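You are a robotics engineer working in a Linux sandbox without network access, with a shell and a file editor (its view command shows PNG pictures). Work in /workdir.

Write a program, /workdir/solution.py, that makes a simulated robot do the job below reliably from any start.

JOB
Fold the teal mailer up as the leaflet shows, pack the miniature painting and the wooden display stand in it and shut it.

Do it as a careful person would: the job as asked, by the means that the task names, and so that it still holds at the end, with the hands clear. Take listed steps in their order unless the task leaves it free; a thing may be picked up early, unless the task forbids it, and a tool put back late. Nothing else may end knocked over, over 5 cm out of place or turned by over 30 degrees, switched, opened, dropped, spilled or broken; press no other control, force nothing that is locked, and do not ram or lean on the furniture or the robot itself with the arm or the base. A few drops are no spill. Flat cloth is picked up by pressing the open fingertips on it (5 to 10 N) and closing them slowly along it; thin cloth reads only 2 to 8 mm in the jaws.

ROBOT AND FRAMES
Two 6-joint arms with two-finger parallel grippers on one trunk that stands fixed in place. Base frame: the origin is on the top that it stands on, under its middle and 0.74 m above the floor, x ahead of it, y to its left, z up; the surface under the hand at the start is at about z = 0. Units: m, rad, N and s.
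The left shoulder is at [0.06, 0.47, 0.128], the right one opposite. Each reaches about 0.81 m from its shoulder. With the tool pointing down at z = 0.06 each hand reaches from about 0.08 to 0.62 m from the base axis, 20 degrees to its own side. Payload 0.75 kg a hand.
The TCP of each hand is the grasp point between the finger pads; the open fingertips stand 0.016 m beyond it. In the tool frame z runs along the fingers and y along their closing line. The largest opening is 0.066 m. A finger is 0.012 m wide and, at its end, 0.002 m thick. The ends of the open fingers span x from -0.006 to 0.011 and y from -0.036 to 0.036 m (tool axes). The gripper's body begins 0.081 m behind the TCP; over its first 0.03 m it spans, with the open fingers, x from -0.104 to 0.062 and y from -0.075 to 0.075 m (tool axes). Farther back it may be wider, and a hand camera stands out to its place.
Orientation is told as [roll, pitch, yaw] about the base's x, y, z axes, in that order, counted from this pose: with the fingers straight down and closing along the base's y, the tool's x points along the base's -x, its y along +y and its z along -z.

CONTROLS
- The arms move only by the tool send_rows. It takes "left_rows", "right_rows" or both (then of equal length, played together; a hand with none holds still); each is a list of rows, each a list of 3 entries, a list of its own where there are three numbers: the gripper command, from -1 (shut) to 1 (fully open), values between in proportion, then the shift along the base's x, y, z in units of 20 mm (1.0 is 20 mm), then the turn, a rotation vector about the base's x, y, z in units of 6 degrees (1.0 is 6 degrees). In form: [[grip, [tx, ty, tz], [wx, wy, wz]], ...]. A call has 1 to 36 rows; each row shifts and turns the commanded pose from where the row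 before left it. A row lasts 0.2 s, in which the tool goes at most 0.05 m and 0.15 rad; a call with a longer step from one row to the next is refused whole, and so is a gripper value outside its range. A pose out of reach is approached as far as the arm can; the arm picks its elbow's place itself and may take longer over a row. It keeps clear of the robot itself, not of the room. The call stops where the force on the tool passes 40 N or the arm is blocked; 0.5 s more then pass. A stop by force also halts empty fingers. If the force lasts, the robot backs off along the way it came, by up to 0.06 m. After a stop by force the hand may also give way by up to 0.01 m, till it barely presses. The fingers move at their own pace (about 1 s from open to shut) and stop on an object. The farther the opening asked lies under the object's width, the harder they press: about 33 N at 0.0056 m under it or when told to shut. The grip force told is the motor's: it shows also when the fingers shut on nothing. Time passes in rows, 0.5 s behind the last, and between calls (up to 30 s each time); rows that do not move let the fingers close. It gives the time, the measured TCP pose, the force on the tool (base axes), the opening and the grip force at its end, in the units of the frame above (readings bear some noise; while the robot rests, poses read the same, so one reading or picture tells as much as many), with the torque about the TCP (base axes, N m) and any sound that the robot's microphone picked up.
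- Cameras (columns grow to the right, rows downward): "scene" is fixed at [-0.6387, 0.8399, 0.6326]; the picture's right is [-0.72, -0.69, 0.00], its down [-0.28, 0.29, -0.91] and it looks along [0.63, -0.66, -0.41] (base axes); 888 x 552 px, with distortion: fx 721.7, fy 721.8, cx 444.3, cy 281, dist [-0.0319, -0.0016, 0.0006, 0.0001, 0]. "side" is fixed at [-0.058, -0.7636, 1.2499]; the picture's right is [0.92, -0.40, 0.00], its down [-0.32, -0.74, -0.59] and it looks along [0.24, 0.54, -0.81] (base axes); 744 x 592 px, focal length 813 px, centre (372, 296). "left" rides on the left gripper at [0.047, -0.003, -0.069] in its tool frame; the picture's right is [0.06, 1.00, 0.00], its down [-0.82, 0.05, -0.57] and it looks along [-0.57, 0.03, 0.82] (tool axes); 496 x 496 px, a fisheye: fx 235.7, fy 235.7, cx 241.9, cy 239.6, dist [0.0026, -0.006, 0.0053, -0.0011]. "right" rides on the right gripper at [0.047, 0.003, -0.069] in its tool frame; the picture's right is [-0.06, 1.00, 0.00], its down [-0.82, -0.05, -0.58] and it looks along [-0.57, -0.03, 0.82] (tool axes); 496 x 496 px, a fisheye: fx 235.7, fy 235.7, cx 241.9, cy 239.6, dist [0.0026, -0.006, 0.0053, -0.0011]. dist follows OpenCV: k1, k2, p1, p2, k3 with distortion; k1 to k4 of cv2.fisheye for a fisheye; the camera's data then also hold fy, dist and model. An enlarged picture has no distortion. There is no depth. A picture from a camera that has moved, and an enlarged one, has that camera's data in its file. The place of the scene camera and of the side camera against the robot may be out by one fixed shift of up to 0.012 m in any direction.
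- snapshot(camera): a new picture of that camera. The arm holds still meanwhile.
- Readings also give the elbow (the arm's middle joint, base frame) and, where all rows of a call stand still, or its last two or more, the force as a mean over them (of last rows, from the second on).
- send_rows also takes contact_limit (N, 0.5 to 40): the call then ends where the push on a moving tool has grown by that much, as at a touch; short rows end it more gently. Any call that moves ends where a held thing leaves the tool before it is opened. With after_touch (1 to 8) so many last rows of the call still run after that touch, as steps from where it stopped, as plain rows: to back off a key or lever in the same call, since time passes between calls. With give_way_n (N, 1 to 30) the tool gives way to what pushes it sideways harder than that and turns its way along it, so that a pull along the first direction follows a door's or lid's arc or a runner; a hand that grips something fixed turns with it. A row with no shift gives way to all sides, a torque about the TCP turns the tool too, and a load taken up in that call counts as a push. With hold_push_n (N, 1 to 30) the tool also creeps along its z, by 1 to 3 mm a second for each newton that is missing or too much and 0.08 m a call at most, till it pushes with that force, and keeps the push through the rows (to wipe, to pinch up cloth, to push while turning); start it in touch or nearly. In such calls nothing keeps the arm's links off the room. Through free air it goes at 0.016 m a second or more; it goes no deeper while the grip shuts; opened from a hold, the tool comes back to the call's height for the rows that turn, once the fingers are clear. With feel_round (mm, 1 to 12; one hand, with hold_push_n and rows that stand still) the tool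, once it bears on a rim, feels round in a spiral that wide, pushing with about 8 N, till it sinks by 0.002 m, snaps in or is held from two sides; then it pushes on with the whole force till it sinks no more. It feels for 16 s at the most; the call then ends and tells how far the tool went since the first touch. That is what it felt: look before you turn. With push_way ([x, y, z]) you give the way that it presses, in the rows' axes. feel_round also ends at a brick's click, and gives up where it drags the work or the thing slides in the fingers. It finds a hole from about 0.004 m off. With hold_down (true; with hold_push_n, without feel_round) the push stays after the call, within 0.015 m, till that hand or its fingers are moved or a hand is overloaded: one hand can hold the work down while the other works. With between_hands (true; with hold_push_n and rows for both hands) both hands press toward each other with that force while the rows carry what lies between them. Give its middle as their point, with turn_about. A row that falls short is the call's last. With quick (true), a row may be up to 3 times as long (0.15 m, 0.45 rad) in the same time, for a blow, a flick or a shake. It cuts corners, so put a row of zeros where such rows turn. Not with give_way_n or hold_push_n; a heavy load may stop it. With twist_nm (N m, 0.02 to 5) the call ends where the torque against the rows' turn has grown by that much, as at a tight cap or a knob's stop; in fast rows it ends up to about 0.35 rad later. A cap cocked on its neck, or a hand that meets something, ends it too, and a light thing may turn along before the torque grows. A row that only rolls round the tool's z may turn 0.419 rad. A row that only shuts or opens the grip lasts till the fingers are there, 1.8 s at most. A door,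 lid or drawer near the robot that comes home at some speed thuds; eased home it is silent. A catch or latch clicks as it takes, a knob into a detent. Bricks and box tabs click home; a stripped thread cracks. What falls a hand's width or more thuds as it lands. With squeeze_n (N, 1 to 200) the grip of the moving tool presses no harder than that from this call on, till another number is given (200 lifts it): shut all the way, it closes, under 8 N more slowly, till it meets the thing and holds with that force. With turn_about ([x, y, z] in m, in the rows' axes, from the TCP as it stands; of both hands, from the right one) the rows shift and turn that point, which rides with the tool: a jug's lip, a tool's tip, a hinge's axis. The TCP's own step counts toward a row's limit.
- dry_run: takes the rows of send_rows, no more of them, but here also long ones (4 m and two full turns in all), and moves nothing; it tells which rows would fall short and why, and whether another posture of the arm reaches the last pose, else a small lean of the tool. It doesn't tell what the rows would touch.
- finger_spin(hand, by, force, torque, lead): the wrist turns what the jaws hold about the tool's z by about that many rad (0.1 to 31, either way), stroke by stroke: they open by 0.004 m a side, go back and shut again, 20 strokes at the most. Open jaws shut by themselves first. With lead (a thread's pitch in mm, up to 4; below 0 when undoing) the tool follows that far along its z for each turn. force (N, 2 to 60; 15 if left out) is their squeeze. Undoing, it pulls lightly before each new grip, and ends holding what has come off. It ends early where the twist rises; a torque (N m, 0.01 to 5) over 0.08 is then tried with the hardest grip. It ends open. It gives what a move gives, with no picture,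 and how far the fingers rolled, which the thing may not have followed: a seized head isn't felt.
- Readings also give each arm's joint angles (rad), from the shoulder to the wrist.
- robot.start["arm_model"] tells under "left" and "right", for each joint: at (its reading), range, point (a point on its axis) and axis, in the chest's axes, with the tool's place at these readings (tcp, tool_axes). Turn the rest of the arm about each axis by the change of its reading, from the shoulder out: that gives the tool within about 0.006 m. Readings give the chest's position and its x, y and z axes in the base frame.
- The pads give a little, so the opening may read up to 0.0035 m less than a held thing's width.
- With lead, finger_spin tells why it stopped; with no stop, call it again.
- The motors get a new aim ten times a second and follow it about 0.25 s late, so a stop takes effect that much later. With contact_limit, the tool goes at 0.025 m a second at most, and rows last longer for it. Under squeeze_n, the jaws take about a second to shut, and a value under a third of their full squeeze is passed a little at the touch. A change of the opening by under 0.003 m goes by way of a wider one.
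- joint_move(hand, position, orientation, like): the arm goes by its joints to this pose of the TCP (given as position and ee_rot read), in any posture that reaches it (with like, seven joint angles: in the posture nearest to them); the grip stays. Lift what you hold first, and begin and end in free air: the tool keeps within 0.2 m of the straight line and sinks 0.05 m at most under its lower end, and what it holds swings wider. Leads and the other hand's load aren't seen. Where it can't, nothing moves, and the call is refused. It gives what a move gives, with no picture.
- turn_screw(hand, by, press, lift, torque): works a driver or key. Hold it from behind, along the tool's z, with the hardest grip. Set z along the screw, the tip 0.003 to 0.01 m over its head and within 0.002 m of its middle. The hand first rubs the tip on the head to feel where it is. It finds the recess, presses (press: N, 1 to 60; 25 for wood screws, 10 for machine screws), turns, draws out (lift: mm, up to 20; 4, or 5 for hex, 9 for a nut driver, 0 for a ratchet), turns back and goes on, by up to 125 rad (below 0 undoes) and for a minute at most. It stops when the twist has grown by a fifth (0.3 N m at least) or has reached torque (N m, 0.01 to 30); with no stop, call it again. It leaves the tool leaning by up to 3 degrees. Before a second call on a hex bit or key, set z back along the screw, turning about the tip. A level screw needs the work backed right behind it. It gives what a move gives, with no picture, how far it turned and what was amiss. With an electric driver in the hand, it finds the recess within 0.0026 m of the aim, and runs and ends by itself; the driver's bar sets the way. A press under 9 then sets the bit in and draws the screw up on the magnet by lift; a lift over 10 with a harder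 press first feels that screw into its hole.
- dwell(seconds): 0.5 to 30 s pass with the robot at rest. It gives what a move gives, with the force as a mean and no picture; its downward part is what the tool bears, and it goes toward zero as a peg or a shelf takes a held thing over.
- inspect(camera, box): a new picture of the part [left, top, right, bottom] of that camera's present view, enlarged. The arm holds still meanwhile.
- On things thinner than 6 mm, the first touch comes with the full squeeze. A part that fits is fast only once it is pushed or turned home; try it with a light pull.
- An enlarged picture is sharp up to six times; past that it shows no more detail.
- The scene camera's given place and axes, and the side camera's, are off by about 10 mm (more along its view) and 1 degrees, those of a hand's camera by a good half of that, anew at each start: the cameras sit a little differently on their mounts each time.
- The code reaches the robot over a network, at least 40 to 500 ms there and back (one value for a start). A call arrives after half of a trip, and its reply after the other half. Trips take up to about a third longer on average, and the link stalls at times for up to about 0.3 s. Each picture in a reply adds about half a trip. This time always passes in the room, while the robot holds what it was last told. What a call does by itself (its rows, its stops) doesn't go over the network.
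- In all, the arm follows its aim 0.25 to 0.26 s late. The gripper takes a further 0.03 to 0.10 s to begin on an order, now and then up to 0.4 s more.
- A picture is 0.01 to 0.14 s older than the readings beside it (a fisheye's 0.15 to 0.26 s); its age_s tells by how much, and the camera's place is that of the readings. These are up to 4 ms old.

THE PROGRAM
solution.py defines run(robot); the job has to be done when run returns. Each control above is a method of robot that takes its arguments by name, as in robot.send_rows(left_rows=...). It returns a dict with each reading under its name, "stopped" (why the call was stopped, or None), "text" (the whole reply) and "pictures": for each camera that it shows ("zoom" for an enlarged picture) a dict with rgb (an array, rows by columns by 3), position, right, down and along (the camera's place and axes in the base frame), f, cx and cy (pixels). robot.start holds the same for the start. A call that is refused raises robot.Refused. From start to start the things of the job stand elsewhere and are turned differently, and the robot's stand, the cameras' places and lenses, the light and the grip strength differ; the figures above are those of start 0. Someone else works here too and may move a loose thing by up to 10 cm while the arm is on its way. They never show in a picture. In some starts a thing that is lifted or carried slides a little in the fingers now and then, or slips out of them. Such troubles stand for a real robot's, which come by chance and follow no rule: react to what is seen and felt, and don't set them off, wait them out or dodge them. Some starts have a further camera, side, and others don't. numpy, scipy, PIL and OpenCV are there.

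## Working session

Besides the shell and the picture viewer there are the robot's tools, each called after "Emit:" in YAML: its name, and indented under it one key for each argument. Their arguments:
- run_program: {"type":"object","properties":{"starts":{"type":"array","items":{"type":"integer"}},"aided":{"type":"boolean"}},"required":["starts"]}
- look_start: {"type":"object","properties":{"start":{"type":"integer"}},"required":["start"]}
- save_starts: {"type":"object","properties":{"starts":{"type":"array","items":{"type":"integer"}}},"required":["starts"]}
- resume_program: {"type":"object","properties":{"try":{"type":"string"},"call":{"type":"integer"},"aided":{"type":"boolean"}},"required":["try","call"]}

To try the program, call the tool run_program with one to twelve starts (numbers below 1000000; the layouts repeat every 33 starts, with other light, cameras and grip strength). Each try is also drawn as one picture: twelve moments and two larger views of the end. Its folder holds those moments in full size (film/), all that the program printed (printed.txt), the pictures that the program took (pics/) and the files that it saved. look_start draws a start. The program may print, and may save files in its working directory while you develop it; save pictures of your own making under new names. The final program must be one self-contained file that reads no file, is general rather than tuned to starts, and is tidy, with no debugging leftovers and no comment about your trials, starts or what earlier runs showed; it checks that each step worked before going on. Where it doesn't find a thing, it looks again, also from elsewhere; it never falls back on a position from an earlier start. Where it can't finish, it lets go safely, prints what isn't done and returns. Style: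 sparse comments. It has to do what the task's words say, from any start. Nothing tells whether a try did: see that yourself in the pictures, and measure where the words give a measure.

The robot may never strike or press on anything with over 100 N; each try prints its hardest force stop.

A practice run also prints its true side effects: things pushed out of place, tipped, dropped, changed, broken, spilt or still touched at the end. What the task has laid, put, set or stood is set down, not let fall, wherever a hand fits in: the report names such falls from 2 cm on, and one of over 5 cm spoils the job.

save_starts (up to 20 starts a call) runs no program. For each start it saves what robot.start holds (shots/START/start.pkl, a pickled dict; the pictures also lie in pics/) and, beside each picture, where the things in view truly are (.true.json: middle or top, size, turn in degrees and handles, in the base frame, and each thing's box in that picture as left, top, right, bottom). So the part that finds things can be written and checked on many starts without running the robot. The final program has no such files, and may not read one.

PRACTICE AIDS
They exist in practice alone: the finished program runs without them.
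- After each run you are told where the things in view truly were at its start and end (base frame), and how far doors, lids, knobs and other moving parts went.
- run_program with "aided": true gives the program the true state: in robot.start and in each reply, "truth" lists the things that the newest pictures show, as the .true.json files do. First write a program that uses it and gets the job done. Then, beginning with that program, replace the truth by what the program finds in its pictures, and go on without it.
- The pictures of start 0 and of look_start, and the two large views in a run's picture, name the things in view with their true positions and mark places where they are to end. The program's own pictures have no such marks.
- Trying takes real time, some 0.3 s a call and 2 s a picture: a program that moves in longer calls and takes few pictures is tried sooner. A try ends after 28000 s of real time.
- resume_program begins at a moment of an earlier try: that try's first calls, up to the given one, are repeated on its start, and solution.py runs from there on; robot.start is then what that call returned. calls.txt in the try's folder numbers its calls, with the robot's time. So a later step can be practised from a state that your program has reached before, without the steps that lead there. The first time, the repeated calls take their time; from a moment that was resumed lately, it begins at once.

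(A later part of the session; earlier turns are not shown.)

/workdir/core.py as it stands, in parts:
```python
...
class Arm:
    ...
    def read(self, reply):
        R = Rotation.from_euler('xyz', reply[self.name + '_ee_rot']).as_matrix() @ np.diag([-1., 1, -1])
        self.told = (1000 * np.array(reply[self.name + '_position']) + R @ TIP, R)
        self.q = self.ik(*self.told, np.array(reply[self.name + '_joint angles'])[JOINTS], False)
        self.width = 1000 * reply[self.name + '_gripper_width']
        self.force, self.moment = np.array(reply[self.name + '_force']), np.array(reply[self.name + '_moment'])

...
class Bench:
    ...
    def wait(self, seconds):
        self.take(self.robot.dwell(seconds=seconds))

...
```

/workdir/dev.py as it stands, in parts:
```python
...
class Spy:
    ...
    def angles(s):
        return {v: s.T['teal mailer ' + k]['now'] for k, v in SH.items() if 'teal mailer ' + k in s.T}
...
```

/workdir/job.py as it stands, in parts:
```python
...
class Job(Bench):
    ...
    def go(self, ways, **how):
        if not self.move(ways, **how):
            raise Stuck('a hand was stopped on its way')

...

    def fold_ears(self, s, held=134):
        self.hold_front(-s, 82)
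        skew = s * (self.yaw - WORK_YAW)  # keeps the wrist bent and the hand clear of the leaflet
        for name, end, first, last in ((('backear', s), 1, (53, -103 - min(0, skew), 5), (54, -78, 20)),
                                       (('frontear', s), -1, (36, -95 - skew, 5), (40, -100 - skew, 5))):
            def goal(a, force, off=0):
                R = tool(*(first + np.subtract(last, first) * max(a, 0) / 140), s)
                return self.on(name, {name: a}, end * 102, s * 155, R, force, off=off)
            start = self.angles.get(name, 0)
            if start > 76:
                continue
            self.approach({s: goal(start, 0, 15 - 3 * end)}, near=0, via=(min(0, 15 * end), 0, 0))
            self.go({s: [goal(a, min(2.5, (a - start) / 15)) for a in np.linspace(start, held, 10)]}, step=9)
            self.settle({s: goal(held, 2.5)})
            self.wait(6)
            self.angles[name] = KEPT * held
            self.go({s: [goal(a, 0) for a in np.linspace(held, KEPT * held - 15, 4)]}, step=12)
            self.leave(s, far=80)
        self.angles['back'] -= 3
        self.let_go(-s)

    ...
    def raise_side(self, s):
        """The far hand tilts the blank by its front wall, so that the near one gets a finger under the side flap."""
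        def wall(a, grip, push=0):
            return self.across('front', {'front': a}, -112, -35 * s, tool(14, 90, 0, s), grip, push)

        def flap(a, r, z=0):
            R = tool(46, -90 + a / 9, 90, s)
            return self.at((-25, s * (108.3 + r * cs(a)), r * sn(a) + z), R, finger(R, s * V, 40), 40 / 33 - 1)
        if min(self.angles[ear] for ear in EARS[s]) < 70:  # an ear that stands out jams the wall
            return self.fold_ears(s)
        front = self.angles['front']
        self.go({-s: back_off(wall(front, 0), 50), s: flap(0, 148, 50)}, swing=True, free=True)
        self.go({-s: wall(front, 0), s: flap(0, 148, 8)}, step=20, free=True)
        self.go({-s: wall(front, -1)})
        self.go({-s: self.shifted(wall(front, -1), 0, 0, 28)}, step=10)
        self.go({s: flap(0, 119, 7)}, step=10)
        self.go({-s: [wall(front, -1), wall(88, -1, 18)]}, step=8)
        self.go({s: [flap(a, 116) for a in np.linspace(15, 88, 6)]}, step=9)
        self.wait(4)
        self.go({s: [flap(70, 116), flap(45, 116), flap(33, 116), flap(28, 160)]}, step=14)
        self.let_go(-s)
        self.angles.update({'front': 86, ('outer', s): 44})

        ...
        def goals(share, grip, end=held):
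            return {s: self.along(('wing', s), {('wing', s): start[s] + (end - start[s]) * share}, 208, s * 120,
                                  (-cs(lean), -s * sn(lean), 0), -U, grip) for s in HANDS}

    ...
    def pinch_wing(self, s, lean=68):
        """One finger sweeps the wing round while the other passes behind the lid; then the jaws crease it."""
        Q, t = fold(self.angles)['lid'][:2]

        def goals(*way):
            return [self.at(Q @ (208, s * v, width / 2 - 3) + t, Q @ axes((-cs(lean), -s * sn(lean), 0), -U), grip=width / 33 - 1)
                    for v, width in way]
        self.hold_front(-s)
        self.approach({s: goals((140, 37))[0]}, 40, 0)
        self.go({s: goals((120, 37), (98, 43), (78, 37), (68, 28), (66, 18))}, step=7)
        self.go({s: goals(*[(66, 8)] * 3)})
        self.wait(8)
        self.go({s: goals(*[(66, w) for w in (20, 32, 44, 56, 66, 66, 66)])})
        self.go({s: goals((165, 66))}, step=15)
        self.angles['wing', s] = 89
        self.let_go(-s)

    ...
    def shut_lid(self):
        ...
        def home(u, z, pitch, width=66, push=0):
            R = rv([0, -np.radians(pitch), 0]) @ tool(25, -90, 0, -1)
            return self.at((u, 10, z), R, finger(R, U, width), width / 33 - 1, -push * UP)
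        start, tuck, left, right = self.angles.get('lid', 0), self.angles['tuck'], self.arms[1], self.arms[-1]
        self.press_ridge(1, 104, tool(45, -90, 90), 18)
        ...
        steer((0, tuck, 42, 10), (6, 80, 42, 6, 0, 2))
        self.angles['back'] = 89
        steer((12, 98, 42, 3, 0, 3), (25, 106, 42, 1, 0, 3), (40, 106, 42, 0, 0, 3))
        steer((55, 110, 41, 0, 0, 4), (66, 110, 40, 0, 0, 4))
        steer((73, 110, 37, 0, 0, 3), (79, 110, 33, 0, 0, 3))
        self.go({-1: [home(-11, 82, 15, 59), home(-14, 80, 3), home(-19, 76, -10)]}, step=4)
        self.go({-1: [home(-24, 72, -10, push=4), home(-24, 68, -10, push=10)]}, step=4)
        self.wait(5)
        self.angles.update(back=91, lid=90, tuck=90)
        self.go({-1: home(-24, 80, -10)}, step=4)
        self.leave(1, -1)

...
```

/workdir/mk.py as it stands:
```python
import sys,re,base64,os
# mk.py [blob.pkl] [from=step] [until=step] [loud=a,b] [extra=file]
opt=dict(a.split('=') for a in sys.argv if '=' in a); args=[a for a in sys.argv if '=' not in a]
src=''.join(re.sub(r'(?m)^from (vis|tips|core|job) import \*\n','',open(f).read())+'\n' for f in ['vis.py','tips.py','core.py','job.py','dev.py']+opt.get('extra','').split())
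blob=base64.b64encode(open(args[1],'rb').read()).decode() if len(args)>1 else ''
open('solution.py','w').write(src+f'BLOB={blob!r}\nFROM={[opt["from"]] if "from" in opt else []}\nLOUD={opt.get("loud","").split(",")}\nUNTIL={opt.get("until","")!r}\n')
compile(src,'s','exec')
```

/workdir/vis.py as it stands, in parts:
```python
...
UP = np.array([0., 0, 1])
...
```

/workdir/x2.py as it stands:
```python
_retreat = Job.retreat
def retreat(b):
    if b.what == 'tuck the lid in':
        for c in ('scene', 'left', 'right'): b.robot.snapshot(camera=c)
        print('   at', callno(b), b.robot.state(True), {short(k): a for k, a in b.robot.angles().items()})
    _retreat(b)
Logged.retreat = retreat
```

View /workdir/runs/094_start351/film.png

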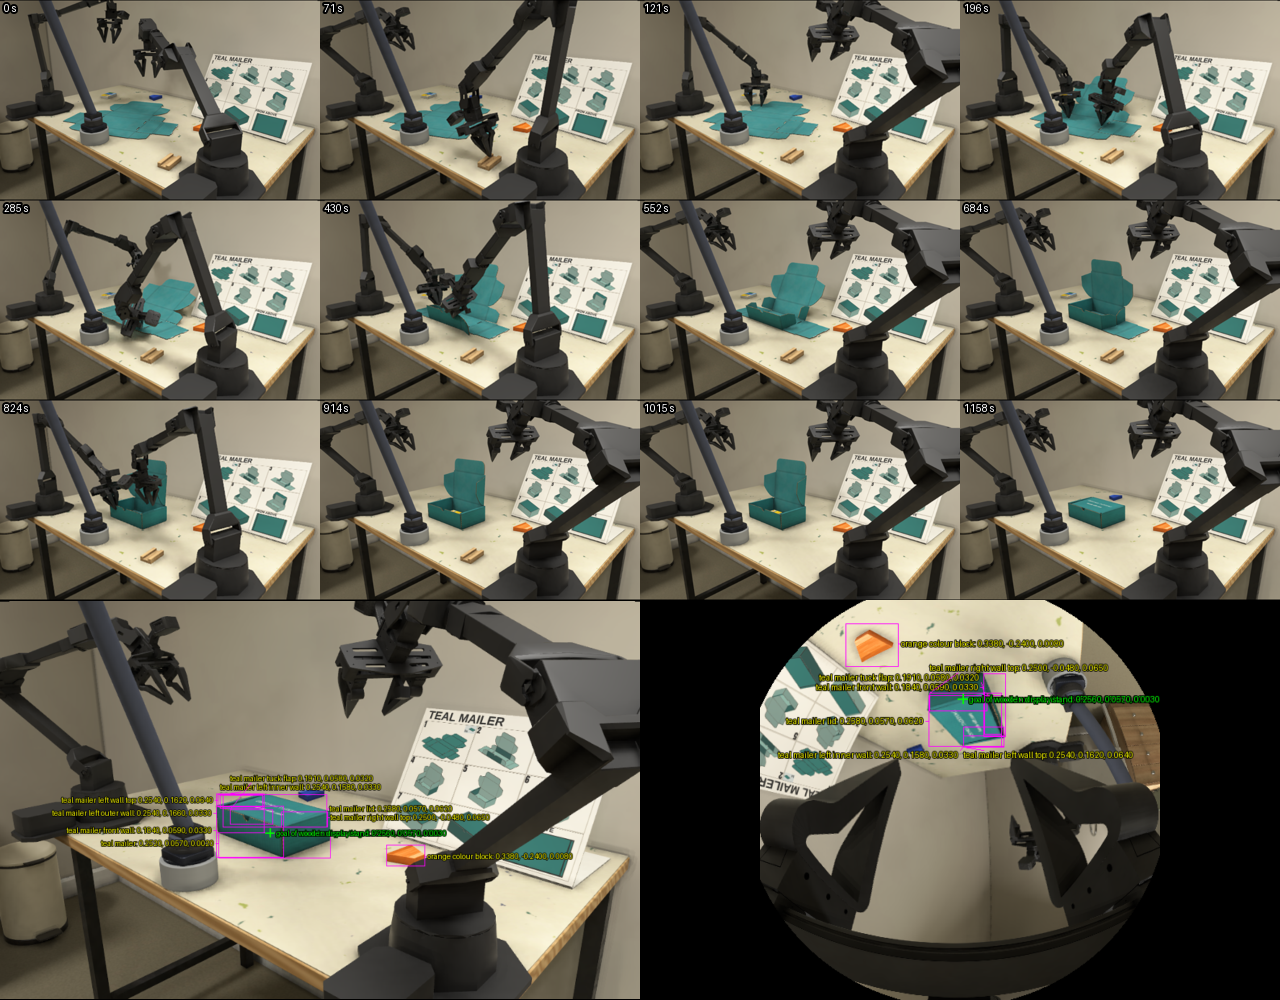

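```bash
cd /workdir && python3 - <<'E'
s=open('job.py').read()
def rep(a,b):
    global s
    assert s.count(a)==1,a
    s=s.replace(a,b)
rep("""        self.go({s: goals(*[(66, 8)] * 3)})
        self.wait(8)
        self.go({s: goals(*[(66, w) for w in (20, 32, 44, 56, 66, 66, 66)])})
""","""        self.go({s: goals(*[(66, 8)] * 6, *[(66, w) for w in (20, 32, 44, 56, 66, 66, 66)])})
""")
rep("self.angles['wing', s] = 89","self.angles['wing', s] = 91")
rep("def fold_ears(self, s, held=134):","def fold_ears(self, s, enough=76, held=134):")
rep("if start > 76:","if start > enough:")
rep("return self.fold_ears(s)","return self.fold_ears(s, 70)")
rep("width / 33 - 1, -push * UP)\n        start, tuck","width / 33 - 1, -push * (UP + U / 2))\n        start, tuck")
rep("self.angles.update(back=91, lid=90, tuck=90)","self.angles.update(back=90, lid=91, tuck=88)")
open('job.py','w').write(s)
E
python3 mk.py loud=again,tuck_the extra=x2.py
```

```text
(no output)
```

Emit:
run_program:
  starts: [354,355,356,357,358,359,360,362]
  aided: true

```text
start 354: the program ran to its end; ended at 971 s after 475 calls; force stops 0; side effects: none; picture: runs/095_start354/film.png
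truly, at the start (base frame, m): teal mailer middle [0.18, 0.083, 0.002], turned -90.0 degrees; miniature painting middle [0.328, 0.316, 0.008], turned -105.0 degrees; teal mailer inside top [0.184, 0.083, 0.003], turned -90.0 degrees; wooden display stand middle [0.226, -0.346, 0.008], turned 154.0 degrees; teal mailer right lid wing middle [0.376, -0.038, 0.002], turned to 0.0 degrees (shut 90.0, open 0.0); teal mailer right back ear middle [0.277, -0.052, 0.002], turned to 0.0 degrees (shut 90.0, open 0.0); orange colour block middle [0.338, -0.24, 0.008], turned -7.0 degrees; teal mailer right wall top middle [0.18, -0.092, 0.002], turned to 0.0 degrees (shut 90.0, open 0.0); teal mailer right outer wall middle [0.18, -0.057, 0.002], turned to 0.0 degrees (shut 90.0, open 0.0); teal mailer lid middle [0.375, 0.083, 0.002], turned to -0.0 degrees (shut 90.0, open 0.0); teal mailer right inner wall middle [0.18, -0.127, 0.002], turned to 0.0 degrees (shut 90.0, open 0.0); teal mailer back wall middle [0.278, 0.083, 0.002], turned to -0.0 degrees (shut 90.0, open 0.0); teal mailer tuck flap middle [0.467, 0.083, 0.002], turned to -0.0 degrees (shut 90.0, open 0.0); teal mailer left back ear middle [0.277, 0.218, 0.002], turned to 0.0 degrees (shut 90.0, open 0.0); teal mailer left lid wing middle [0.376, 0.203, 0.002], turned to 0.0 degrees (shut 90.0, open 0.0); leaflet middle [0.518, -0.317, 0.133], turned -86.0 degrees
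truly, at the end (base frame, m): teal mailer middle [0.239, 0.041, 0.002], turned -89.0 degrees; miniature painting middle [0.237, 0.075, 0.011], turned 2.0 degrees; teal mailer inside top [0.243, 0.041, 0.003], turned -89.0 degrees; wooden display stand middle [0.241, 0.005, 0.011], turned 2.0 degrees; teal mailer left wall top middle [0.237, 0.146, 0.064], turned to 94.9 degrees (shut 90.0, open 0.0); teal mailer left front ear middle [0.199, 0.145, 0.033], turned to 89.6 degrees (shut 90.0, open 0.0); teal mailer left outer wall middle [0.237, 0.15, 0.033], turned to 89.6 degrees (shut 90.0, open 0.0); teal mailer left lid wing middle [0.238, 0.138, 0.039], turned to 90.3 degrees (shut 90.0, open 0.0); teal mailer left inner wall middle [0.237, 0.142, 0.033], turned to 84.5 degrees (shut 90.0, open 0.0); teal mailer left back ear middle [0.274, 0.147, 0.032], turned to 89.6 degrees (shut 90.0, open 0.0); teal mailer right wall top middle [0.241, -0.064, 0.064], turned to 92.5 degrees (shut 90.0, open 0.0); teal mailer lid middle [0.241, 0.041, 0.062], turned to 92.5 degrees (shut 90.0, open 0.0); teal mailer right front ear middle [0.203, -0.065, 0.033], turned to 89.6 degrees (shut 90.0, open 0.0); teal mailer right outer wall middle [0.241, -0.067, 0.033], turned to 89.6 degrees (shut 90.0, open 0.0); orange colour block middle [0.338, -0.24, 0.008], turned -7.0 degrees; teal mailer right lid wing middle [0.242, -0.056, 0.039], turned to 89.7 degrees (shut 90.0, open 0.0)
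truly, parts that move: teal mailer right lid wing turns from 90 (shut) to 0 (open) degrees: 0 at the start, -0.9 to 154.5 on the way, 89.7 at the end; teal mailer right back ear turns from 90 (shut) to 0 (open) degrees: 0 at the start, 0 to 142.7 on the way, 89.6 at the end; teal mailer right wall top turns from 90 (shut) to 0 (open) degrees: 0 at the start, 0 to 99.1 on the way, 92.5 at the end; teal mailer right outer wall turns from 90 (shut) to 0 (open) degrees: 0 at the start, 0 to 90.4 on the way, 89.6 at the end; teal mailer lid turns from 90 (shut) to 0 (open) degrees: -0 at the start, -1.7 to 92.6 on the way, 92.5 at the end; teal mailer right inner wall turns from 90 (shut) to 0 (open) degrees: 0 at the start, 0 to 101.2 on the way, 86.7 at the end; teal mailer back wall turns from 90 (shut) to 0 (open) degrees: -0 at the start, -0.1 to 90.9 on the way, 88.7 at the end; teal mailer tuck flap turns from 90 (shut) to 0 (open) degrees: -0 at the start, -0 to 117 on the way, 86.9 at the end

start 355: the program ran to its end; ended at 1004 s after 484 calls; force stops 0; side effects: none; picture: runs/095_start355/film.png
truly, at the start (base frame, m): teal mailer middle [0.205, -0.034, 0.002], turned -92.0 degrees; miniature painting middle [0.392, 0.305, 0.008], turned 82.0 degrees; teal mailer inside top [0.209, -0.034, 0.003], turned -92.0 degrees; wooden display stand middle [0.037, -0.244, 0.008], turned -3.0 degrees; teal mailer right lid wing middle [0.398, -0.16, 0.002], turned to 0.0 degrees (shut 90.0, open 0.0); teal mailer right back ear middle [0.298, -0.172, 0.002], turned to 0.0 degrees (shut 90.0, open 0.0); teal mailer left lid wing middle [0.404, 0.081, 0.002], turned to 0.0 degrees (shut 90.0, open 0.0); teal mailer left back ear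 middle [0.305, 0.098, 0.002], turned to 0.0 degrees (shut 90.0, open 0.0); orange colour block middle [0.338, -0.34, 0.008], turned -7.0 degrees; teal mailer lid middle [0.399, -0.04, 0.002], turned to -0.0 degrees (shut 90.0, open 0.0); teal mailer left inner wall middle [0.211, 0.175, 0.002], turned to 0.0 degrees (shut 90.0, open 0.0); teal mailer back wall middle [0.303, -0.037, 0.002], turned to -0.0 degrees (shut 90.0, open 0.0); blue colour block middle [0.538, 0.12, 0.008], turned -177.0 degrees; teal mailer left wall top middle [0.21, 0.141, 0.002], turned to 0.0 degrees (shut 90.0, open 0.0); teal mailer right outer wall middle [0.201, -0.174, 0.002], turned to 0.0 degrees (shut 90.0, open 0.0); teal mailer right wall top middle [0.2, -0.209, 0.002], turned to 0.0 degrees (shut 90.0, open 0.0)
truly, at the end (base frame, m): teal mailer middle [0.231, 0.015, 0.002], turned -93.0 degrees; miniature painting middle [0.234, 0.051, 0.011], turned 179.0 degrees; teal mailer inside top [0.235, 0.015, 0.003], turned -93.0 degrees; wooden display stand middle [0.23, -0.018, 0.011], turned -3.0 degrees; teal mailer left wall top middle [0.237, 0.12, 0.064], turned to 94.8 degrees (shut 90.0, open 0.0); teal mailer right wall top middle [0.226, -0.09, 0.064], turned to 93.6 degrees (shut 90.0, open 0.0); teal mailer left front ear middle [0.199, 0.122, 0.033], turned to 89.6 degrees (shut 90.0, open 0.0); teal mailer left outer wall middle [0.237, 0.123, 0.033], turned to 89.6 degrees (shut 90.0, open 0.0); teal mailer left lid wing middle [0.236, 0.112, 0.039], turned to 89.0 degrees (shut 90.0, open 0.0); teal mailer left inner wall middle [0.236, 0.116, 0.033], turned to 84.5 degrees (shut 90.0, open 0.0); teal mailer right front ear middle [0.188, -0.088, 0.033],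 turned to 89.6 degrees (shut 90.0, open 0.0); teal mailer right outer wall middle [0.226, -0.093, 0.033], turned to 89.6 degrees (shut 90.0, open 0.0); teal mailer right lid wing middle [0.226, -0.082, 0.039], turned to 89.7 degrees (shut 90.0, open 0.0); teal mailer left back ear middle [0.272, 0.118, 0.031], turned to 89.6 degrees (shut 90.0, open 0.0); teal mailer right inner wall middle [0.226, -0.086, 0.033], turned to 85.8 degrees (shut 90.0, open 0.0); teal mailer right back ear middle [0.262, -0.092, 0.031], turned to 89.6 degrees (shut 90.0, open 0.0)
truly, parts that move: teal mailer right lid wing turns from 90 (shut) to 0 (open) degrees: 0 at the start, 0 to 167.8 on the way, 89.7 at the end; teal mailer right back ear turns from 90 (shut) to 0 (open) degrees: 0 at the start, 0 to 141.6 on the way, 89.6 at the end; teal mailer left lid wing turns from 90 (shut) to 0 (open) degrees: 0 at the start, 0 to 154.1 on the way, 89 at the end; teal mailer left back ear turns from 90 (shut) to 0 (open) degrees: 0 at the start, 0 to 140.9 on the way, 89.6 at the end; teal mailer lid turns from 90 (shut) to 0 (open) degrees: -0 at the start, -2.3 to 90.8 on the way, 90.8 at the end; teal mailer left inner wall turns from 90 (shut) to 0 (open) degrees: 0 at the start, 0 to 109.9 on the way, 84.5 at the end; teal mailer back wall turns from 90 (shut) to 0 (open) degrees: -0 at the start, -0.1 to 131.2 on the way, 91.2 at the end; teal mailer left wall top turns from 90 (shut) to 0 (open) degrees: 0 at the start, 0 to 98.2 on the way, 94.8 at the end

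start 356: the program ran to its end; ended at 992 s after 461 calls; force stops 0; side effects: none; picture: runs/095_start356/film.png
truly, at the start (base frame, m): teal mailer middle [0.173, 0.031, 0.002], turned -70.0 degrees; miniature painting middle [0.384, 0.384, 0.008], turned 161.0 degrees; teal mailer inside top [0.177, 0.032, 0.003], turned -70.0 degrees; wooden display stand middle [0.164, -0.338, 0.008], turned 178.0 degrees; teal mailer right back ear middle [0.31, -0.064, 0.002], turned to 0.0 degrees (shut 90.0, open 0.0); teal mailer right outer wall middle [0.22, -0.101, 0.002], turned to 0.0 degrees (shut 90.0, open 0.0); teal mailer right wall top middle [0.232, -0.134, 0.002], turned to 0.0 degrees (shut 90.0, open 0.0); teal mailer right inner wall middle [0.244, -0.166, 0.002], turned to 0.0 degrees (shut 90.0, open 0.0); teal mailer right lid wing middle [0.398, -0.017, 0.002], turned to 0.0 degrees (shut 90.0, open 0.0); teal mailer right front ear middle [0.127, -0.128, 0.002], turned to -0.0 degrees (shut 90.0, open 0.0); teal mailer left lid wing middle [0.318, 0.21, 0.002], turned to 0.0 degrees (shut 90.0, open 0.0); teal mailer back wall middle [0.266, 0.064, 0.002], turned to -0.0 degrees (shut 90.0, open 0.0); orange colour block middle [0.338, -0.24, 0.008], turned -7.0 degrees; teal mailer left back ear middle [0.219, 0.19, 0.002], turned to 0.0 degrees (shut 90.0, open 0.0); teal mailer lid middle [0.357, 0.096, 0.002], turned to -0.0 degrees (shut 90.0, open 0.0); teal mailer front wall middle [0.081, -0.002, 0.002], turned to 0.0 degrees (shut 90.0, open 0.0)
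truly, at the end (base frame, m): teal mailer middle [0.231, 0.049, 0.002], turned -96.0 degrees; miniature painting middle [0.236, 0.084, 0.011], turned 177.0 degrees; teal mailer inside top [0.235, 0.049, 0.003], turned -96.0 degrees; wooden display stand middle [0.227, 0.014, 0.011], turned -5.0 degrees; teal mailer left wall top middle [0.241, 0.154, 0.064], turned to 93.7 degrees (shut 90.0, open 0.0); teal mailer left front ear middle [0.203, 0.158, 0.033], turned to 89.6 degrees (shut 90.0, open 0.0); teal mailer left lid wing middle [0.24, 0.146, 0.039], turned to 90.3 degrees (shut 90.0, open 0.0); teal mailer left outer wall middle [0.241, 0.157, 0.033], turned to 89.6 degrees (shut 90.0, open 0.0); teal mailer left inner wall middle [0.241, 0.15, 0.033], turned to 85.7 degrees (shut 90.0, open 0.0); teal mailer left back ear middle [0.277, 0.15, 0.031], turned to 89.6 degrees (shut 90.0, open 0.0); teal mailer right wall top middle [0.22, -0.055, 0.064], turned to 93.9 degrees (shut 90.0, open 0.0); teal mailer lid middle [0.231, 0.049, 0.062], turned to 90.8 degrees (shut 90.0, open 0.0); teal mailer front wall middle [0.163, 0.056, 0.033], turned to 87.3 degrees (shut 90.0, open 0.0); teal mailer tuck flap middle [0.167, 0.055, 0.032], turned to 88.7 degrees (shut 90.0, open 0.0); orange colour block middle [0.338, -0.24, 0.008], turned -7.0 degrees; teal mailer right front ear middle [0.183, -0.052, 0.033], turned to 89.6 degrees (shut 90.0, open 0.0)
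truly, parts that move: teal mailer right back ear turns from 90 (shut) to 0 (open) degrees: 0 at the start, 0 to 144.4 on the way, 89.5 at the end; teal mailer right outer wall turns from 90 (shut) to 0 (open) degrees: 0 at the start, 0 to 90.4 on the way, 89.6 at the end; teal mailer right wall top turns from 90 (shut) to 0 (open) degrees: 0 at the start, 0 to 99.3 on the way, 93.9 at the end; teal mailer right inner wall turns from 90 (shut) to 0 (open) degrees: 0 at the start, 0 to 108.9 on the way, 85.1 at the end; teal mailer right lid wing turns from 90 (shut) to 0 (open) degrees: 0 at the start, 0 to 157.5 on the way, 89.6 at the end; teal mailer right front ear turns from 90 (shut) to 0 (open) degrees: -0 at the start, -43.5 to 136.9 on the way, 89.6 at the end; teal mailer left lid wing turns from 90 (shut) to 0 (open) degrees: 0 at the start, 0 to 158.6 on the way, 90.3 at the end; teal mailer back wall turns from 90 (shut) to 0 (open) degrees: -0 at the start, -0.1 to 91.2 on the way, 89.3 at the end

start 357: the program ran to its end; ended at 1099 s after 482 calls; force stops 0; side effects: none; picture: runs/095_start357/film.png
truly, at the start (base frame, m): teal mailer middle [0.177, -0.009, 0.002], turned -64.0 degrees; miniature painting middle [0.294, 0.324, 0.008], turned 155.0 degrees; teal mailer inside top [0.181, -0.007, 0.003], turned -64.0 degrees; wooden display stand middle [0.036, -0.248, 0.008], turned -177.0 degrees; teal mailer right back ear middle [0.323, -0.089, 0.002], turned to 0.0 degrees (shut 90.0, open 0.0); teal mailer right outer wall middle [0.238, -0.135, 0.002], turned to 0.0 degrees (shut 90.0, open 0.0); teal mailer right wall top middle [0.253, -0.167, 0.002], turned to 0.0 degrees (shut 90.0, open 0.0); teal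 mailer right lid wing middle [0.406, -0.033, 0.002], turned to 0.0 degrees (shut 90.0, open 0.0); teal mailer right inner wall middle [0.268, -0.198, 0.002], turned to 0.0 degrees (shut 90.0, open 0.0); teal mailer back wall middle [0.266, 0.033, 0.002], turned to -0.0 degrees (shut 90.0, open 0.0); teal mailer left lid wing middle [0.302, 0.185, 0.002], turned to 0.0 degrees (shut 90.0, open 0.0); teal mailer lid middle [0.353, 0.075, 0.002], turned to -0.0 degrees (shut 90.0, open 0.0); teal mailer right front ear middle [0.149, -0.173, 0.002], turned to -0.0 degrees (shut 90.0, open 0.0); teal mailer left back ear middle [0.206, 0.154, 0.002], turned to 0.0 degrees (shut 90.0, open 0.0); orange colour block middle [0.338, -0.34, 0.008], turned -7.0 degrees; teal mailer tuck flap middle [0.436, 0.116, 0.002], turned to -0.0 degrees (shut 90.0, open 0.0)
truly, at the end (base frame, m): teal mailer middle [0.242, 0.01, 0.002], turned -94.0 degrees; miniature painting middle [0.247, 0.044, 0.011], turned 177.0 degrees; teal mailer inside top [0.246, 0.01, 0.003], turned -94.0 degrees; wooden display stand middle [0.239, -0.025, 0.011], turned 175.0 degrees; teal mailer left wall top middle [0.249, 0.115, 0.064], turned to 95.0 degrees (shut 90.0, open 0.0); teal mailer right wall top middle [0.234, -0.095, 0.064], turned to 91.2 degrees (shut 90.0, open 0.0); teal mailer left front ear middle [0.211, 0.118, 0.033], turned to 89.6 degrees (shut 90.0, open 0.0); teal mailer left outer wall middle [0.25, 0.118, 0.033], turned to 89.6 degrees (shut 90.0, open 0.0); teal mailer left lid wing middle [0.253, 0.107, 0.039], turned to 89.4 degrees (shut 90.0, open 0.0); teal mailer right front ear middle [0.196, -0.092, 0.033], turned to 89.6 degrees (shut 90.0, open 0.0); teal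 mailer left inner wall middle [0.249, 0.111, 0.033], turned to 84.4 degrees (shut 90.0, open 0.0); teal mailer right outer wall middle [0.234, -0.098, 0.033], turned to 89.5 degrees (shut 90.0, open 0.0); teal mailer right lid wing middle [0.239, -0.087, 0.039], turned to 89.0 degrees (shut 90.0, open 0.0); teal mailer right inner wall middle [0.234, -0.091, 0.033], turned to 88.2 degrees (shut 90.0, open 0.0); teal mailer left back ear middle [0.287, 0.112, 0.033], turned to 89.6 degrees (shut 90.0, open 0.0); teal mailer right back ear middle [0.272, -0.097, 0.033], turned to 89.6 degrees (shut 90.0, open 0.0)
truly, parts that move: teal mailer right back ear turns from 90 (shut) to 0 (open) degrees: 0 at the start, 0 to 140.2 on the way, 89.6 at the end; teal mailer right outer wall turns from 90 (shut) to 0 (open) degrees: 0 at the start, 0 to 90.4 on the way, 89.5 at the end; teal mailer right wall top turns from 90 (shut) to 0 (open) degrees: 0 at the start, 0 to 99.3 on the way, 91.2 at the end; teal mailer right lid wing turns from 90 (shut) to 0 (open) degrees: 0 at the start, 0 to 152.7 on the way, 89 at the end; teal mailer right inner wall turns from 90 (shut) to 0 (open) degrees: 0 at the start, 0 to 108.5 on the way, 88.2 at the end; teal mailer back wall turns from 90 (shut) to 0 (open) degrees: -0 at the start, -0.1 to 130.9 on the way, 86.4 at the end; teal mailer left lid wing turns from 90 (shut) to 0 (open) degrees: 0 at the start, 0 to 155.7 on the way, 89.4 at the end; teal mailer lid turns from 90 (shut) to 0 (open) degrees: -0 at the start, -2.4 to 95 on the way, 94.9 at the end

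start 358: the program ran to its end; ended at 1013 s after 456 calls; force stops 0; side effects: none; picture: runs/095_start358/film.png
truly, at the start (base frame, m): teal mailer middle [0.207, 0.072, 0.002], turned -102.0 degrees; miniature painting middle [0.377, 0.336, 0.008], turned -109.0 degrees; teal mailer inside top [0.211, 0.071, 0.003], turned -102.0 degrees; wooden display stand middle [0.089, -0.282, 0.008], turned -140.0 degrees; teal mailer right lid wing middle [0.374, -0.086, 0.002], turned to 0.0 degrees (shut 90.0, open 0.0); teal mailer right back ear middle [0.274, -0.08, 0.002], turned to 0.0 degrees (shut 90.0, open 0.0); orange colour block middle [0.338, -0.24, 0.008], turned -7.0 degrees; teal mailer left inner wall middle [0.249, 0.277, 0.002], turned to 0.0 degrees (shut 90.0, open 0.0); teal mailer lid middle [0.397, 0.033, 0.002], turned to -0.0 degrees (shut 90.0, open 0.0); teal mailer left wall top middle [0.242, 0.243, 0.002], turned to 0.0 degrees (shut 90.0, open 0.0); teal mailer left back ear middle [0.329, 0.184, 0.002], turned to 0.0 degrees (shut 90.0, open 0.0); teal mailer back wall middle [0.303, 0.052, 0.002], turned to -0.0 degrees (shut 90.0, open 0.0); teal mailer left outer wall middle [0.235, 0.209, 0.002], turned to 0.0 degrees (shut 90.0, open 0.0); teal mailer right outer wall middle [0.178, -0.065, 0.002], turned to 0.0 degrees (shut 90.0, open 0.0); teal mailer right wall top middle [0.171, -0.099, 0.002], turned to 0.0 degrees (shut 90.0, open 0.0); teal mailer tuck flap middle [0.488, 0.014, 0.002], turned to -0.0 degrees (shut 90.0, open 0.0)
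truly, at the end (base frame, m): teal mailer middle [0.247, 0.045, 0.002], turned -93.0 degrees; miniature painting middle [0.248, 0.079, 0.011], turned -3.0 degrees; teal mailer inside top [0.251, 0.044, 0.003], turned -93.0 degrees; wooden display stand middle [0.248, 0.008, 0.011], turned -3.0 degrees; teal mailer left wall top middle [0.253, 0.15, 0.064], turned to 95.0 degrees (shut 90.0, open 0.0); teal mailer left front ear middle [0.215, 0.152, 0.033], turned to 89.6 degrees (shut 90.0, open 0.0); teal mailer left lid wing middle [0.255, 0.142, 0.039], turned to 89.0 degrees (shut 90.0, open 0.0); teal mailer left outer wall middle [0.253, 0.153, 0.033], turned to 89.6 degrees (shut 90.0, open 0.0); teal mailer left inner wall middle [0.253, 0.146, 0.033], turned to 85.1 degrees (shut 90.0, open 0.0); teal mailer left back ear middle [0.29, 0.148, 0.033], turned to 89.6 degrees (shut 90.0, open 0.0); teal mailer right wall top middle [0.242, -0.061, 0.064], turned to 91.8 degrees (shut 90.0, open 0.0); teal mailer lid middle [0.251, 0.044, 0.062], turned to 93.9 degrees (shut 90.0, open 0.0); orange colour block middle [0.338, -0.24, 0.008], turned -7.0 degrees; teal mailer right front ear middle [0.204, -0.058, 0.033], turned to 89.6 degrees (shut 90.0, open 0.0); teal mailer front wall middle [0.179, 0.048, 0.033], turned to 87.0 degrees (shut 90.0, open 0.0); teal mailer right outer wall middle [0.242, -0.064, 0.033], turned to 89.6 degrees (shut 90.0, open 0.0)
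truly, parts that move: teal mailer right lid wing turns from 90 (shut) to 0 (open) degrees: 0 at the start, -1.2 to 154.6 on the way, 89.1 at the end; teal mailer right back ear turns from 90 (shut) to 0 (open) degrees: 0 at the start, 0 to 141.3 on the way, 89.6 at the end; teal mailer left inner wall turns from 90 (shut) to 0 (open) degrees: 0 at the start, 0 to 110.7 on the way, 85.1 at the end; teal mailer lid turns from 90 (shut) to 0 (open) degrees: -0 at the start, -0.9 to 94 on the way, 93.9 at the end; teal mailer left wall top turns from 90 (shut) to 0 (open) degrees: 0 at the start, 0 to 99.4 on the way, 95 at the end; teal mailer left back ear turns from 90 (shut) to 0 (open) degrees: 0 at the start, 0 to 139.2 on the way, 89.6 at the end; teal mailer back wall turns from 90 (shut) to 0 (open) degrees: -0 at the start, -0.1 to 90.9 on the way, 88.1 at the end; teal mailer left outer wall turns from 90 (shut) to 0 (open) degrees: 0 at the start, 0 to 90.4 on the way, 89.6 at the end

start 359: the program ran to its end; ended at 998 s after 490 calls; force stops 0; side effects: none; picture: runs/095_start359/film.png
truly, at the start (base frame, m): teal mailer middle [0.205, -0.072, 0.002], turned -80.0 degrees; miniature painting middle [0.282, 0.329, 0.008], turned -61.0 degrees; teal mailer inside top [0.209, -0.071, 0.003], turned -80.0 degrees; wooden display stand middle [0.242, -0.379, 0.008], turned 79.0 degrees; teal mailer left lid wing middle [0.377, 0.081, 0.002], turned to 0.0 degrees (shut 90.0, open 0.0); teal mailer left back ear middle [0.277, 0.078, 0.002], turned to 0.0 degrees (shut 90.0, open 0.0); teal mailer lid middle [0.397, -0.038, 0.002], turned to -0.0 degrees (shut 90.0, open 0.0); teal mailer back wall middle [0.302, -0.055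, 0.002], turned to -0.0 degrees (shut 90.0, open 0.0); teal mailer tuck flap middle [0.488, -0.022, 0.002], turned to -0.0 degrees (shut 90.0, open 0.0); teal mailer left outer wall middle [0.181, 0.066, 0.002], turned to 0.0 degrees (shut 90.0, open 0.0); teal mailer left wall top middle [0.175, 0.1, 0.002], turned to 0.0 degrees (shut 90.0, open 0.0); orange colour block middle [0.338, -0.34, 0.008], turned -7.0 degrees; teal mailer left inner wall middle [0.169, 0.134, 0.002], turned to 0.0 degrees (shut 90.0, open 0.0); teal mailer right inner wall middle [0.242, -0.278, 0.002], turned to 0.0 degrees (shut 90.0, open 0.0); blue colour block middle [0.538, 0.12, 0.008], turned -177.0 degrees; teal mailer right back ear middle [0.324, -0.188, 0.002], turned to 0.0 degrees (shut 90.0, open 0.0)
truly, at the end (base frame, m): teal mailer middle [0.251, 0.014, 0.002], turned -94.0 degrees; miniature painting middle [0.254, 0.048, 0.011], turned -3.0 degrees; teal mailer inside top [0.255, 0.014, 0.003], turned -94.0 degrees; wooden display stand middle [0.249, -0.021, 0.011], turned -4.0 degrees; teal mailer left wall top middle [0.259, 0.119, 0.064], turned to 94.9 degrees (shut 90.0, open 0.0); teal mailer right wall top middle [0.243, -0.091, 0.065], turned to 91.0 degrees (shut 90.0, open 0.0); teal mailer left front ear middle [0.221, 0.122, 0.033], turned to 89.6 degrees (shut 90.0, open 0.0); teal mailer right front ear middle [0.205, -0.088, 0.033], turned to 89.6 degrees (shut 90.0, open 0.0); teal mailer left outer wall middle [0.259, 0.122, 0.033], turned to 89.6 degrees (shut 90.0, open 0.0); teal mailer left lid wing middle [0.261, 0.111, 0.039], turned to 89.1 degrees (shut 90.0, open 0.0); teal mailer right outer wall middle [0.242, -0.094, 0.033], turned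 to 89.6 degrees (shut 90.0, open 0.0); teal mailer left inner wall middle [0.258, 0.115, 0.033], turned to 85.1 degrees (shut 90.0, open 0.0); teal mailer right lid wing middle [0.246, -0.083, 0.039], turned to 89.5 degrees (shut 90.0, open 0.0); teal mailer right inner wall middle [0.243, -0.087, 0.033], turned to 88.4 degrees (shut 90.0, open 0.0); teal mailer left back ear middle [0.296, 0.116, 0.033], turned to 89.6 degrees (shut 90.0, open 0.0); orange colour block middle [0.338, -0.34, 0.008], turned -7.0 degrees
truly, parts that move: teal mailer left lid wing turns from 90 (shut) to 0 (open) degrees: 0 at the start, 0 to 154.2 on the way, 89.1 at the end; teal mailer left back ear turns from 90 (shut) to 0 (open) degrees: 0 at the start, 0 to 139.3 on the way, 89.6 at the end; teal mailer lid turns from 90 (shut) to 0 (open) degrees: -0 at the start, -3.3 to 93.6 on the way, 93.5 at the end; teal mailer back wall turns from 90 (shut) to 0 (open) degrees: -0 at the start, -0.1 to 132.4 on the way, 87.5 at the end; teal mailer tuck flap turns from 90 (shut) to 0 (open) degrees: -0 at the start, -0 to 109.7 on the way, 85.7 at the end; teal mailer left outer wall turns from 90 (shut) to 0 (open) degrees: 0 at the start, 0 to 90.4 on the way, 89.6 at the end; teal mailer left wall top turns from 90 (shut) to 0 (open) degrees: 0 at the start, 0 to 98.4 on the way, 94.9 at the end; teal mailer left inner wall turns from 90 (shut) to 0 (open) degrees: 0 at the start, 0 to 110.7 on the way, 85.1 at the end

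start 360: the program ran to its end; ended at 1027 s after 497 calls; force stops 0; side effects: none; picture: runs/095_start360/film.png
truly, at the start (base frame, m): teal mailer middle [0.175, 0.012, 0.002], turned -79.0 degrees; miniature painting middle [0.373, 0.26, 0.008], turned -33.0 degrees; teal mailer inside top [0.178, 0.012, 0.003], turned -79.0 degrees; wooden display stand middle [0.218, -0.396, 0.008], turned 164.0 degrees; teal mailer lid middle [0.365, 0.05, 0.002], turned to -0.0 degrees (shut 90.0, open 0.0); teal mailer left lid wing middle [0.343, 0.168, 0.002], turned to 0.0 degrees (shut 90.0, open 0.0); orange colour block middle [0.338, -0.29, 0.008], turned -7.0 degrees; teal mailer back wall middle [0.271, 0.031, 0.002], turned to -0.0 degrees (shut 90.0, open 0.0); teal mailer left back ear middle [0.243, 0.163, 0.002], turned to 0.0 degrees (shut 90.0, open 0.0); teal mailer right back ear middle [0.296, -0.101, 0.002], turned to 0.0 degrees (shut 90.0, open 0.0); teal mailer right lid wing middle [0.39, -0.068, 0.002], turned to 0.0 degrees (shut 90.0, open 0.0); leaflet middle [0.512, -0.348, 0.133], turned -94.0 degrees; teal mailer tuck flap middle [0.456, 0.068, 0.002], turned to -0.0 degrees (shut 90.0, open 0.0); teal mailer right inner wall middle [0.216, -0.193, 0.002], turned to 0.0 degrees (shut 90.0, open 0.0); teal mailer right wall top middle [0.209, -0.16, 0.002], turned to 0.0 degrees (shut 90.0, open 0.0); teal mailer right outer wall middle [0.202, -0.126, 0.002], turned to 0.0 degrees (shut 90.0, open 0.0)
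truly, at the end (base frame, m): teal mailer middle [0.236, 0.029, 0.002], turned -100.0 degrees; miniature painting middle [0.241, 0.067, 0.011], turned -11.0 degrees; teal mailer inside top [0.24, 0.028, 0.003], turned -100.0 degrees; wooden display stand middle [0.229, -0.006, 0.011], turned -11.0 degrees; teal mailer left wall top middle [0.255, 0.132, 0.064], turned to 94.9 degrees (shut 90.0, open 0.0); teal mailer left front ear middle [0.217, 0.139, 0.033], turned to 89.6 degrees (shut 90.0, open 0.0); teal mailer right wall top middle [0.217, -0.075, 0.064], turned to 91.5 degrees (shut 90.0, open 0.0); teal mailer left lid wing middle [0.253, 0.124, 0.039], turned to 89.3 degrees (shut 90.0, open 0.0); teal mailer left outer wall middle [0.255, 0.135, 0.033], turned to 89.6 degrees (shut 90.0, open 0.0); teal mailer left inner wall middle [0.254, 0.129, 0.033], turned to 84.9 degrees (shut 90.0, open 0.0); teal mailer right outer wall middle [0.216, -0.078, 0.033], turned to 89.6 degrees (shut 90.0, open 0.0); teal mailer right front ear middle [0.18, -0.068, 0.033], turned to 89.6 degrees (shut 90.0, open 0.0); teal mailer right lid wing middle [0.218, -0.067, 0.039], turned to 89.6 degrees (shut 90.0, open 0.0); teal mailer right inner wall middle [0.218, -0.071, 0.033], turned to 87.8 degrees (shut 90.0, open 0.0); teal mailer left back ear middle [0.29, 0.126, 0.031], turned to 89.6 degrees (shut 90.0, open 0.0); orange colour block middle [0.338, -0.29, 0.008], turned -7.0 degrees
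truly, parts that move: teal mailer lid turns from 90 (shut) to 0 (open) degrees: -0 at the start, -3.5 to 90.8 on the way, 90.8 at the end; teal mailer left lid wing turns from 90 (shut) to 0 (open) degrees: 0 at the start, 0 to 153.1 on the way, 89.3 at the end; teal mailer back wall turns from 90 (shut) to 0 (open) degrees: -0 at the start, -0.1 to 130.6 on the way, 91.2 at the end; teal mailer left back ear turns from 90 (shut) to 0 (open) degrees: 0 at the start, 0 to 137.5 on the way, 89.6 at the end; teal mailer right back ear turns from 90 (shut) to 0 (open) degrees: 0 at the start, 0 to 141.5 on the way, 89.6 at the end; teal mailer right lid wing turns from 90 (shut) to 0 (open) degrees: 0 at the start, -0.1 to 155.1 on the way, 89.6 at the end; teal mailer tuck flap turns from 90 (shut) to 0 (open) degrees: -0 at the start, -0 to 124.4 on the way, 88.8 at the end; teal mailer right inner wall turns from 90 (shut) to 0 (open) degrees: 0 at the start, 0 to 108.9 on the way, 87.8 at the end

start 362: the program ran to its end; ended at 1018 s after 506 calls; force stops 0; side effects: none; picture: runs/095_start362/film.png
truly, at the start (base frame, m): teal mailer middle [0.195, 0.059, 0.002], turned -104.0 degrees; miniature painting middle [0.226, 0.378, 0.008], turned -124.0 degrees; teal mailer inside top [0.199, 0.058, 0.003], turned -104.0 degrees; wooden display stand middle [0.111, -0.26, 0.008], turned -75.0 degrees; teal mailer right lid wing middle [0.358, -0.104, 0.002], turned to 0.0 degrees (shut 90.0, open 0.0); teal mailer lid middle [0.385, 0.014, 0.002], turned to -0.0 degrees (shut 90.0, open 0.0); teal mailer right back ear middle [0.258, -0.094, 0.002], turned to 0.0 degrees (shut 90.0, open 0.0); teal mailer back wall middle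 [0.291, 0.036, 0.002], turned to -0.0 degrees (shut 90.0, open 0.0); teal mailer tuck flap middle [0.475, -0.008, 0.002], turned to -0.0 degrees (shut 90.0, open 0.0); orange colour block middle [0.338, -0.24, 0.008], turned -7.0 degrees; teal mailer right outer wall middle [0.163, -0.077, 0.002], turned to 0.0 degrees (shut 90.0, open 0.0); teal mailer right wall top middle [0.154, -0.111, 0.002], turned to 0.0 degrees (shut 90.0, open 0.0); teal mailer left lid wing middle [0.414, 0.131, 0.002], turned to 0.0 degrees (shut 90.0, open 0.0); teal mailer right inner wall middle [0.146, -0.144, 0.002], turned to 0.0 degrees (shut 90.0, open 0.0); teal mailer left back ear middle [0.321, 0.168, 0.002], turned to 0.0 degrees (shut 90.0, open 0.0); leaflet middle [0.527, -0.315, 0.133], turned -89.0 degrees
truly, at the end (base frame, m): teal mailer middle [0.251, 0.044, 0.002], turned -93.0 degrees; miniature painting middle [0.256, 0.08, 0.011], turned -3.0 degrees; teal mailer inside top [0.255, 0.044, 0.003], turned -93.0 degrees; wooden display stand middle [0.25, 0.008, 0.011], turned 177.0 degrees; teal mailer left wall top middle [0.256, 0.149, 0.064], turned to 95.0 degrees (shut 90.0, open 0.0); teal mailer left front ear middle [0.218, 0.151, 0.033], turned to 89.6 degrees (shut 90.0, open 0.0); teal mailer left outer wall middle [0.257, 0.152, 0.033], turned to 89.6 degrees (shut 90.0, open 0.0); teal mailer left lid wing middle [0.261, 0.141, 0.039], turned to 89.7 degrees (shut 90.0, open 0.0); teal mailer left inner wall middle [0.256, 0.145, 0.033], turned to 84.3 degrees (shut 90.0, open 0.0); teal mailer left back ear middle [0.295, 0.147, 0.034], turned to 89.6 degrees (shut 90.0, open 0.0); teal mailer right wall top middle [0.246, -0.061, 0.064], turned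 to 93.7 degrees (shut 90.0, open 0.0); teal mailer lid middle [0.257, 0.044, 0.062], turned to 95.6 degrees (shut 90.0, open 0.0); teal mailer front wall middle [0.183, 0.047, 0.033], turned to 86.7 degrees (shut 90.0, open 0.0); teal mailer tuck flap middle [0.19, 0.047, 0.032], turned to 83.4 degrees (shut 90.0, open 0.0); teal mailer right front ear middle [0.208, -0.059, 0.033], turned to 89.6 degrees (shut 90.0, open 0.0); teal mailer right outer wall middle [0.246, -0.065, 0.033], turned to 89.6 degrees (shut 90.0, open 0.0)
truly, parts that move: teal mailer right lid wing turns from 90 (shut) to 0 (open) degrees: 0 at the start, -0.4 to 152.9 on the way, 89.4 at the end; teal mailer lid turns from 90 (shut) to 0 (open) degrees: -0 at the start, -2.7 to 95.6 on the way, 95.6 at the end; teal mailer right back ear turns from 90 (shut) to 0 (open) degrees: 0 at the start, 0 to 142.7 on the way, 89.6 at the end; teal mailer back wall turns from 90 (shut) to 0 (open) degrees: -0 at the start, -0.1 to 90.1 on the way, 86.4 at the end; teal mailer tuck flap turns from 90 (shut) to 0 (open) degrees: -0 at the start, -0 to 106.5 on the way, 83.4 at the end; teal mailer right outer wall turns from 90 (shut) to 0 (open) degrees: 0 at the start, 0 to 90.4 on the way, 89.6 at the end; teal mailer right wall top turns from 90 (shut) to 0 (open) degrees: 0 at the start, 0 to 98.4 on the way, 93.7 at the end; teal mailer left lid wing turns from 90 (shut) to 0 (open) degrees: 0 at the start, 0 to 158.2 on the way, 89.7 at the end
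```

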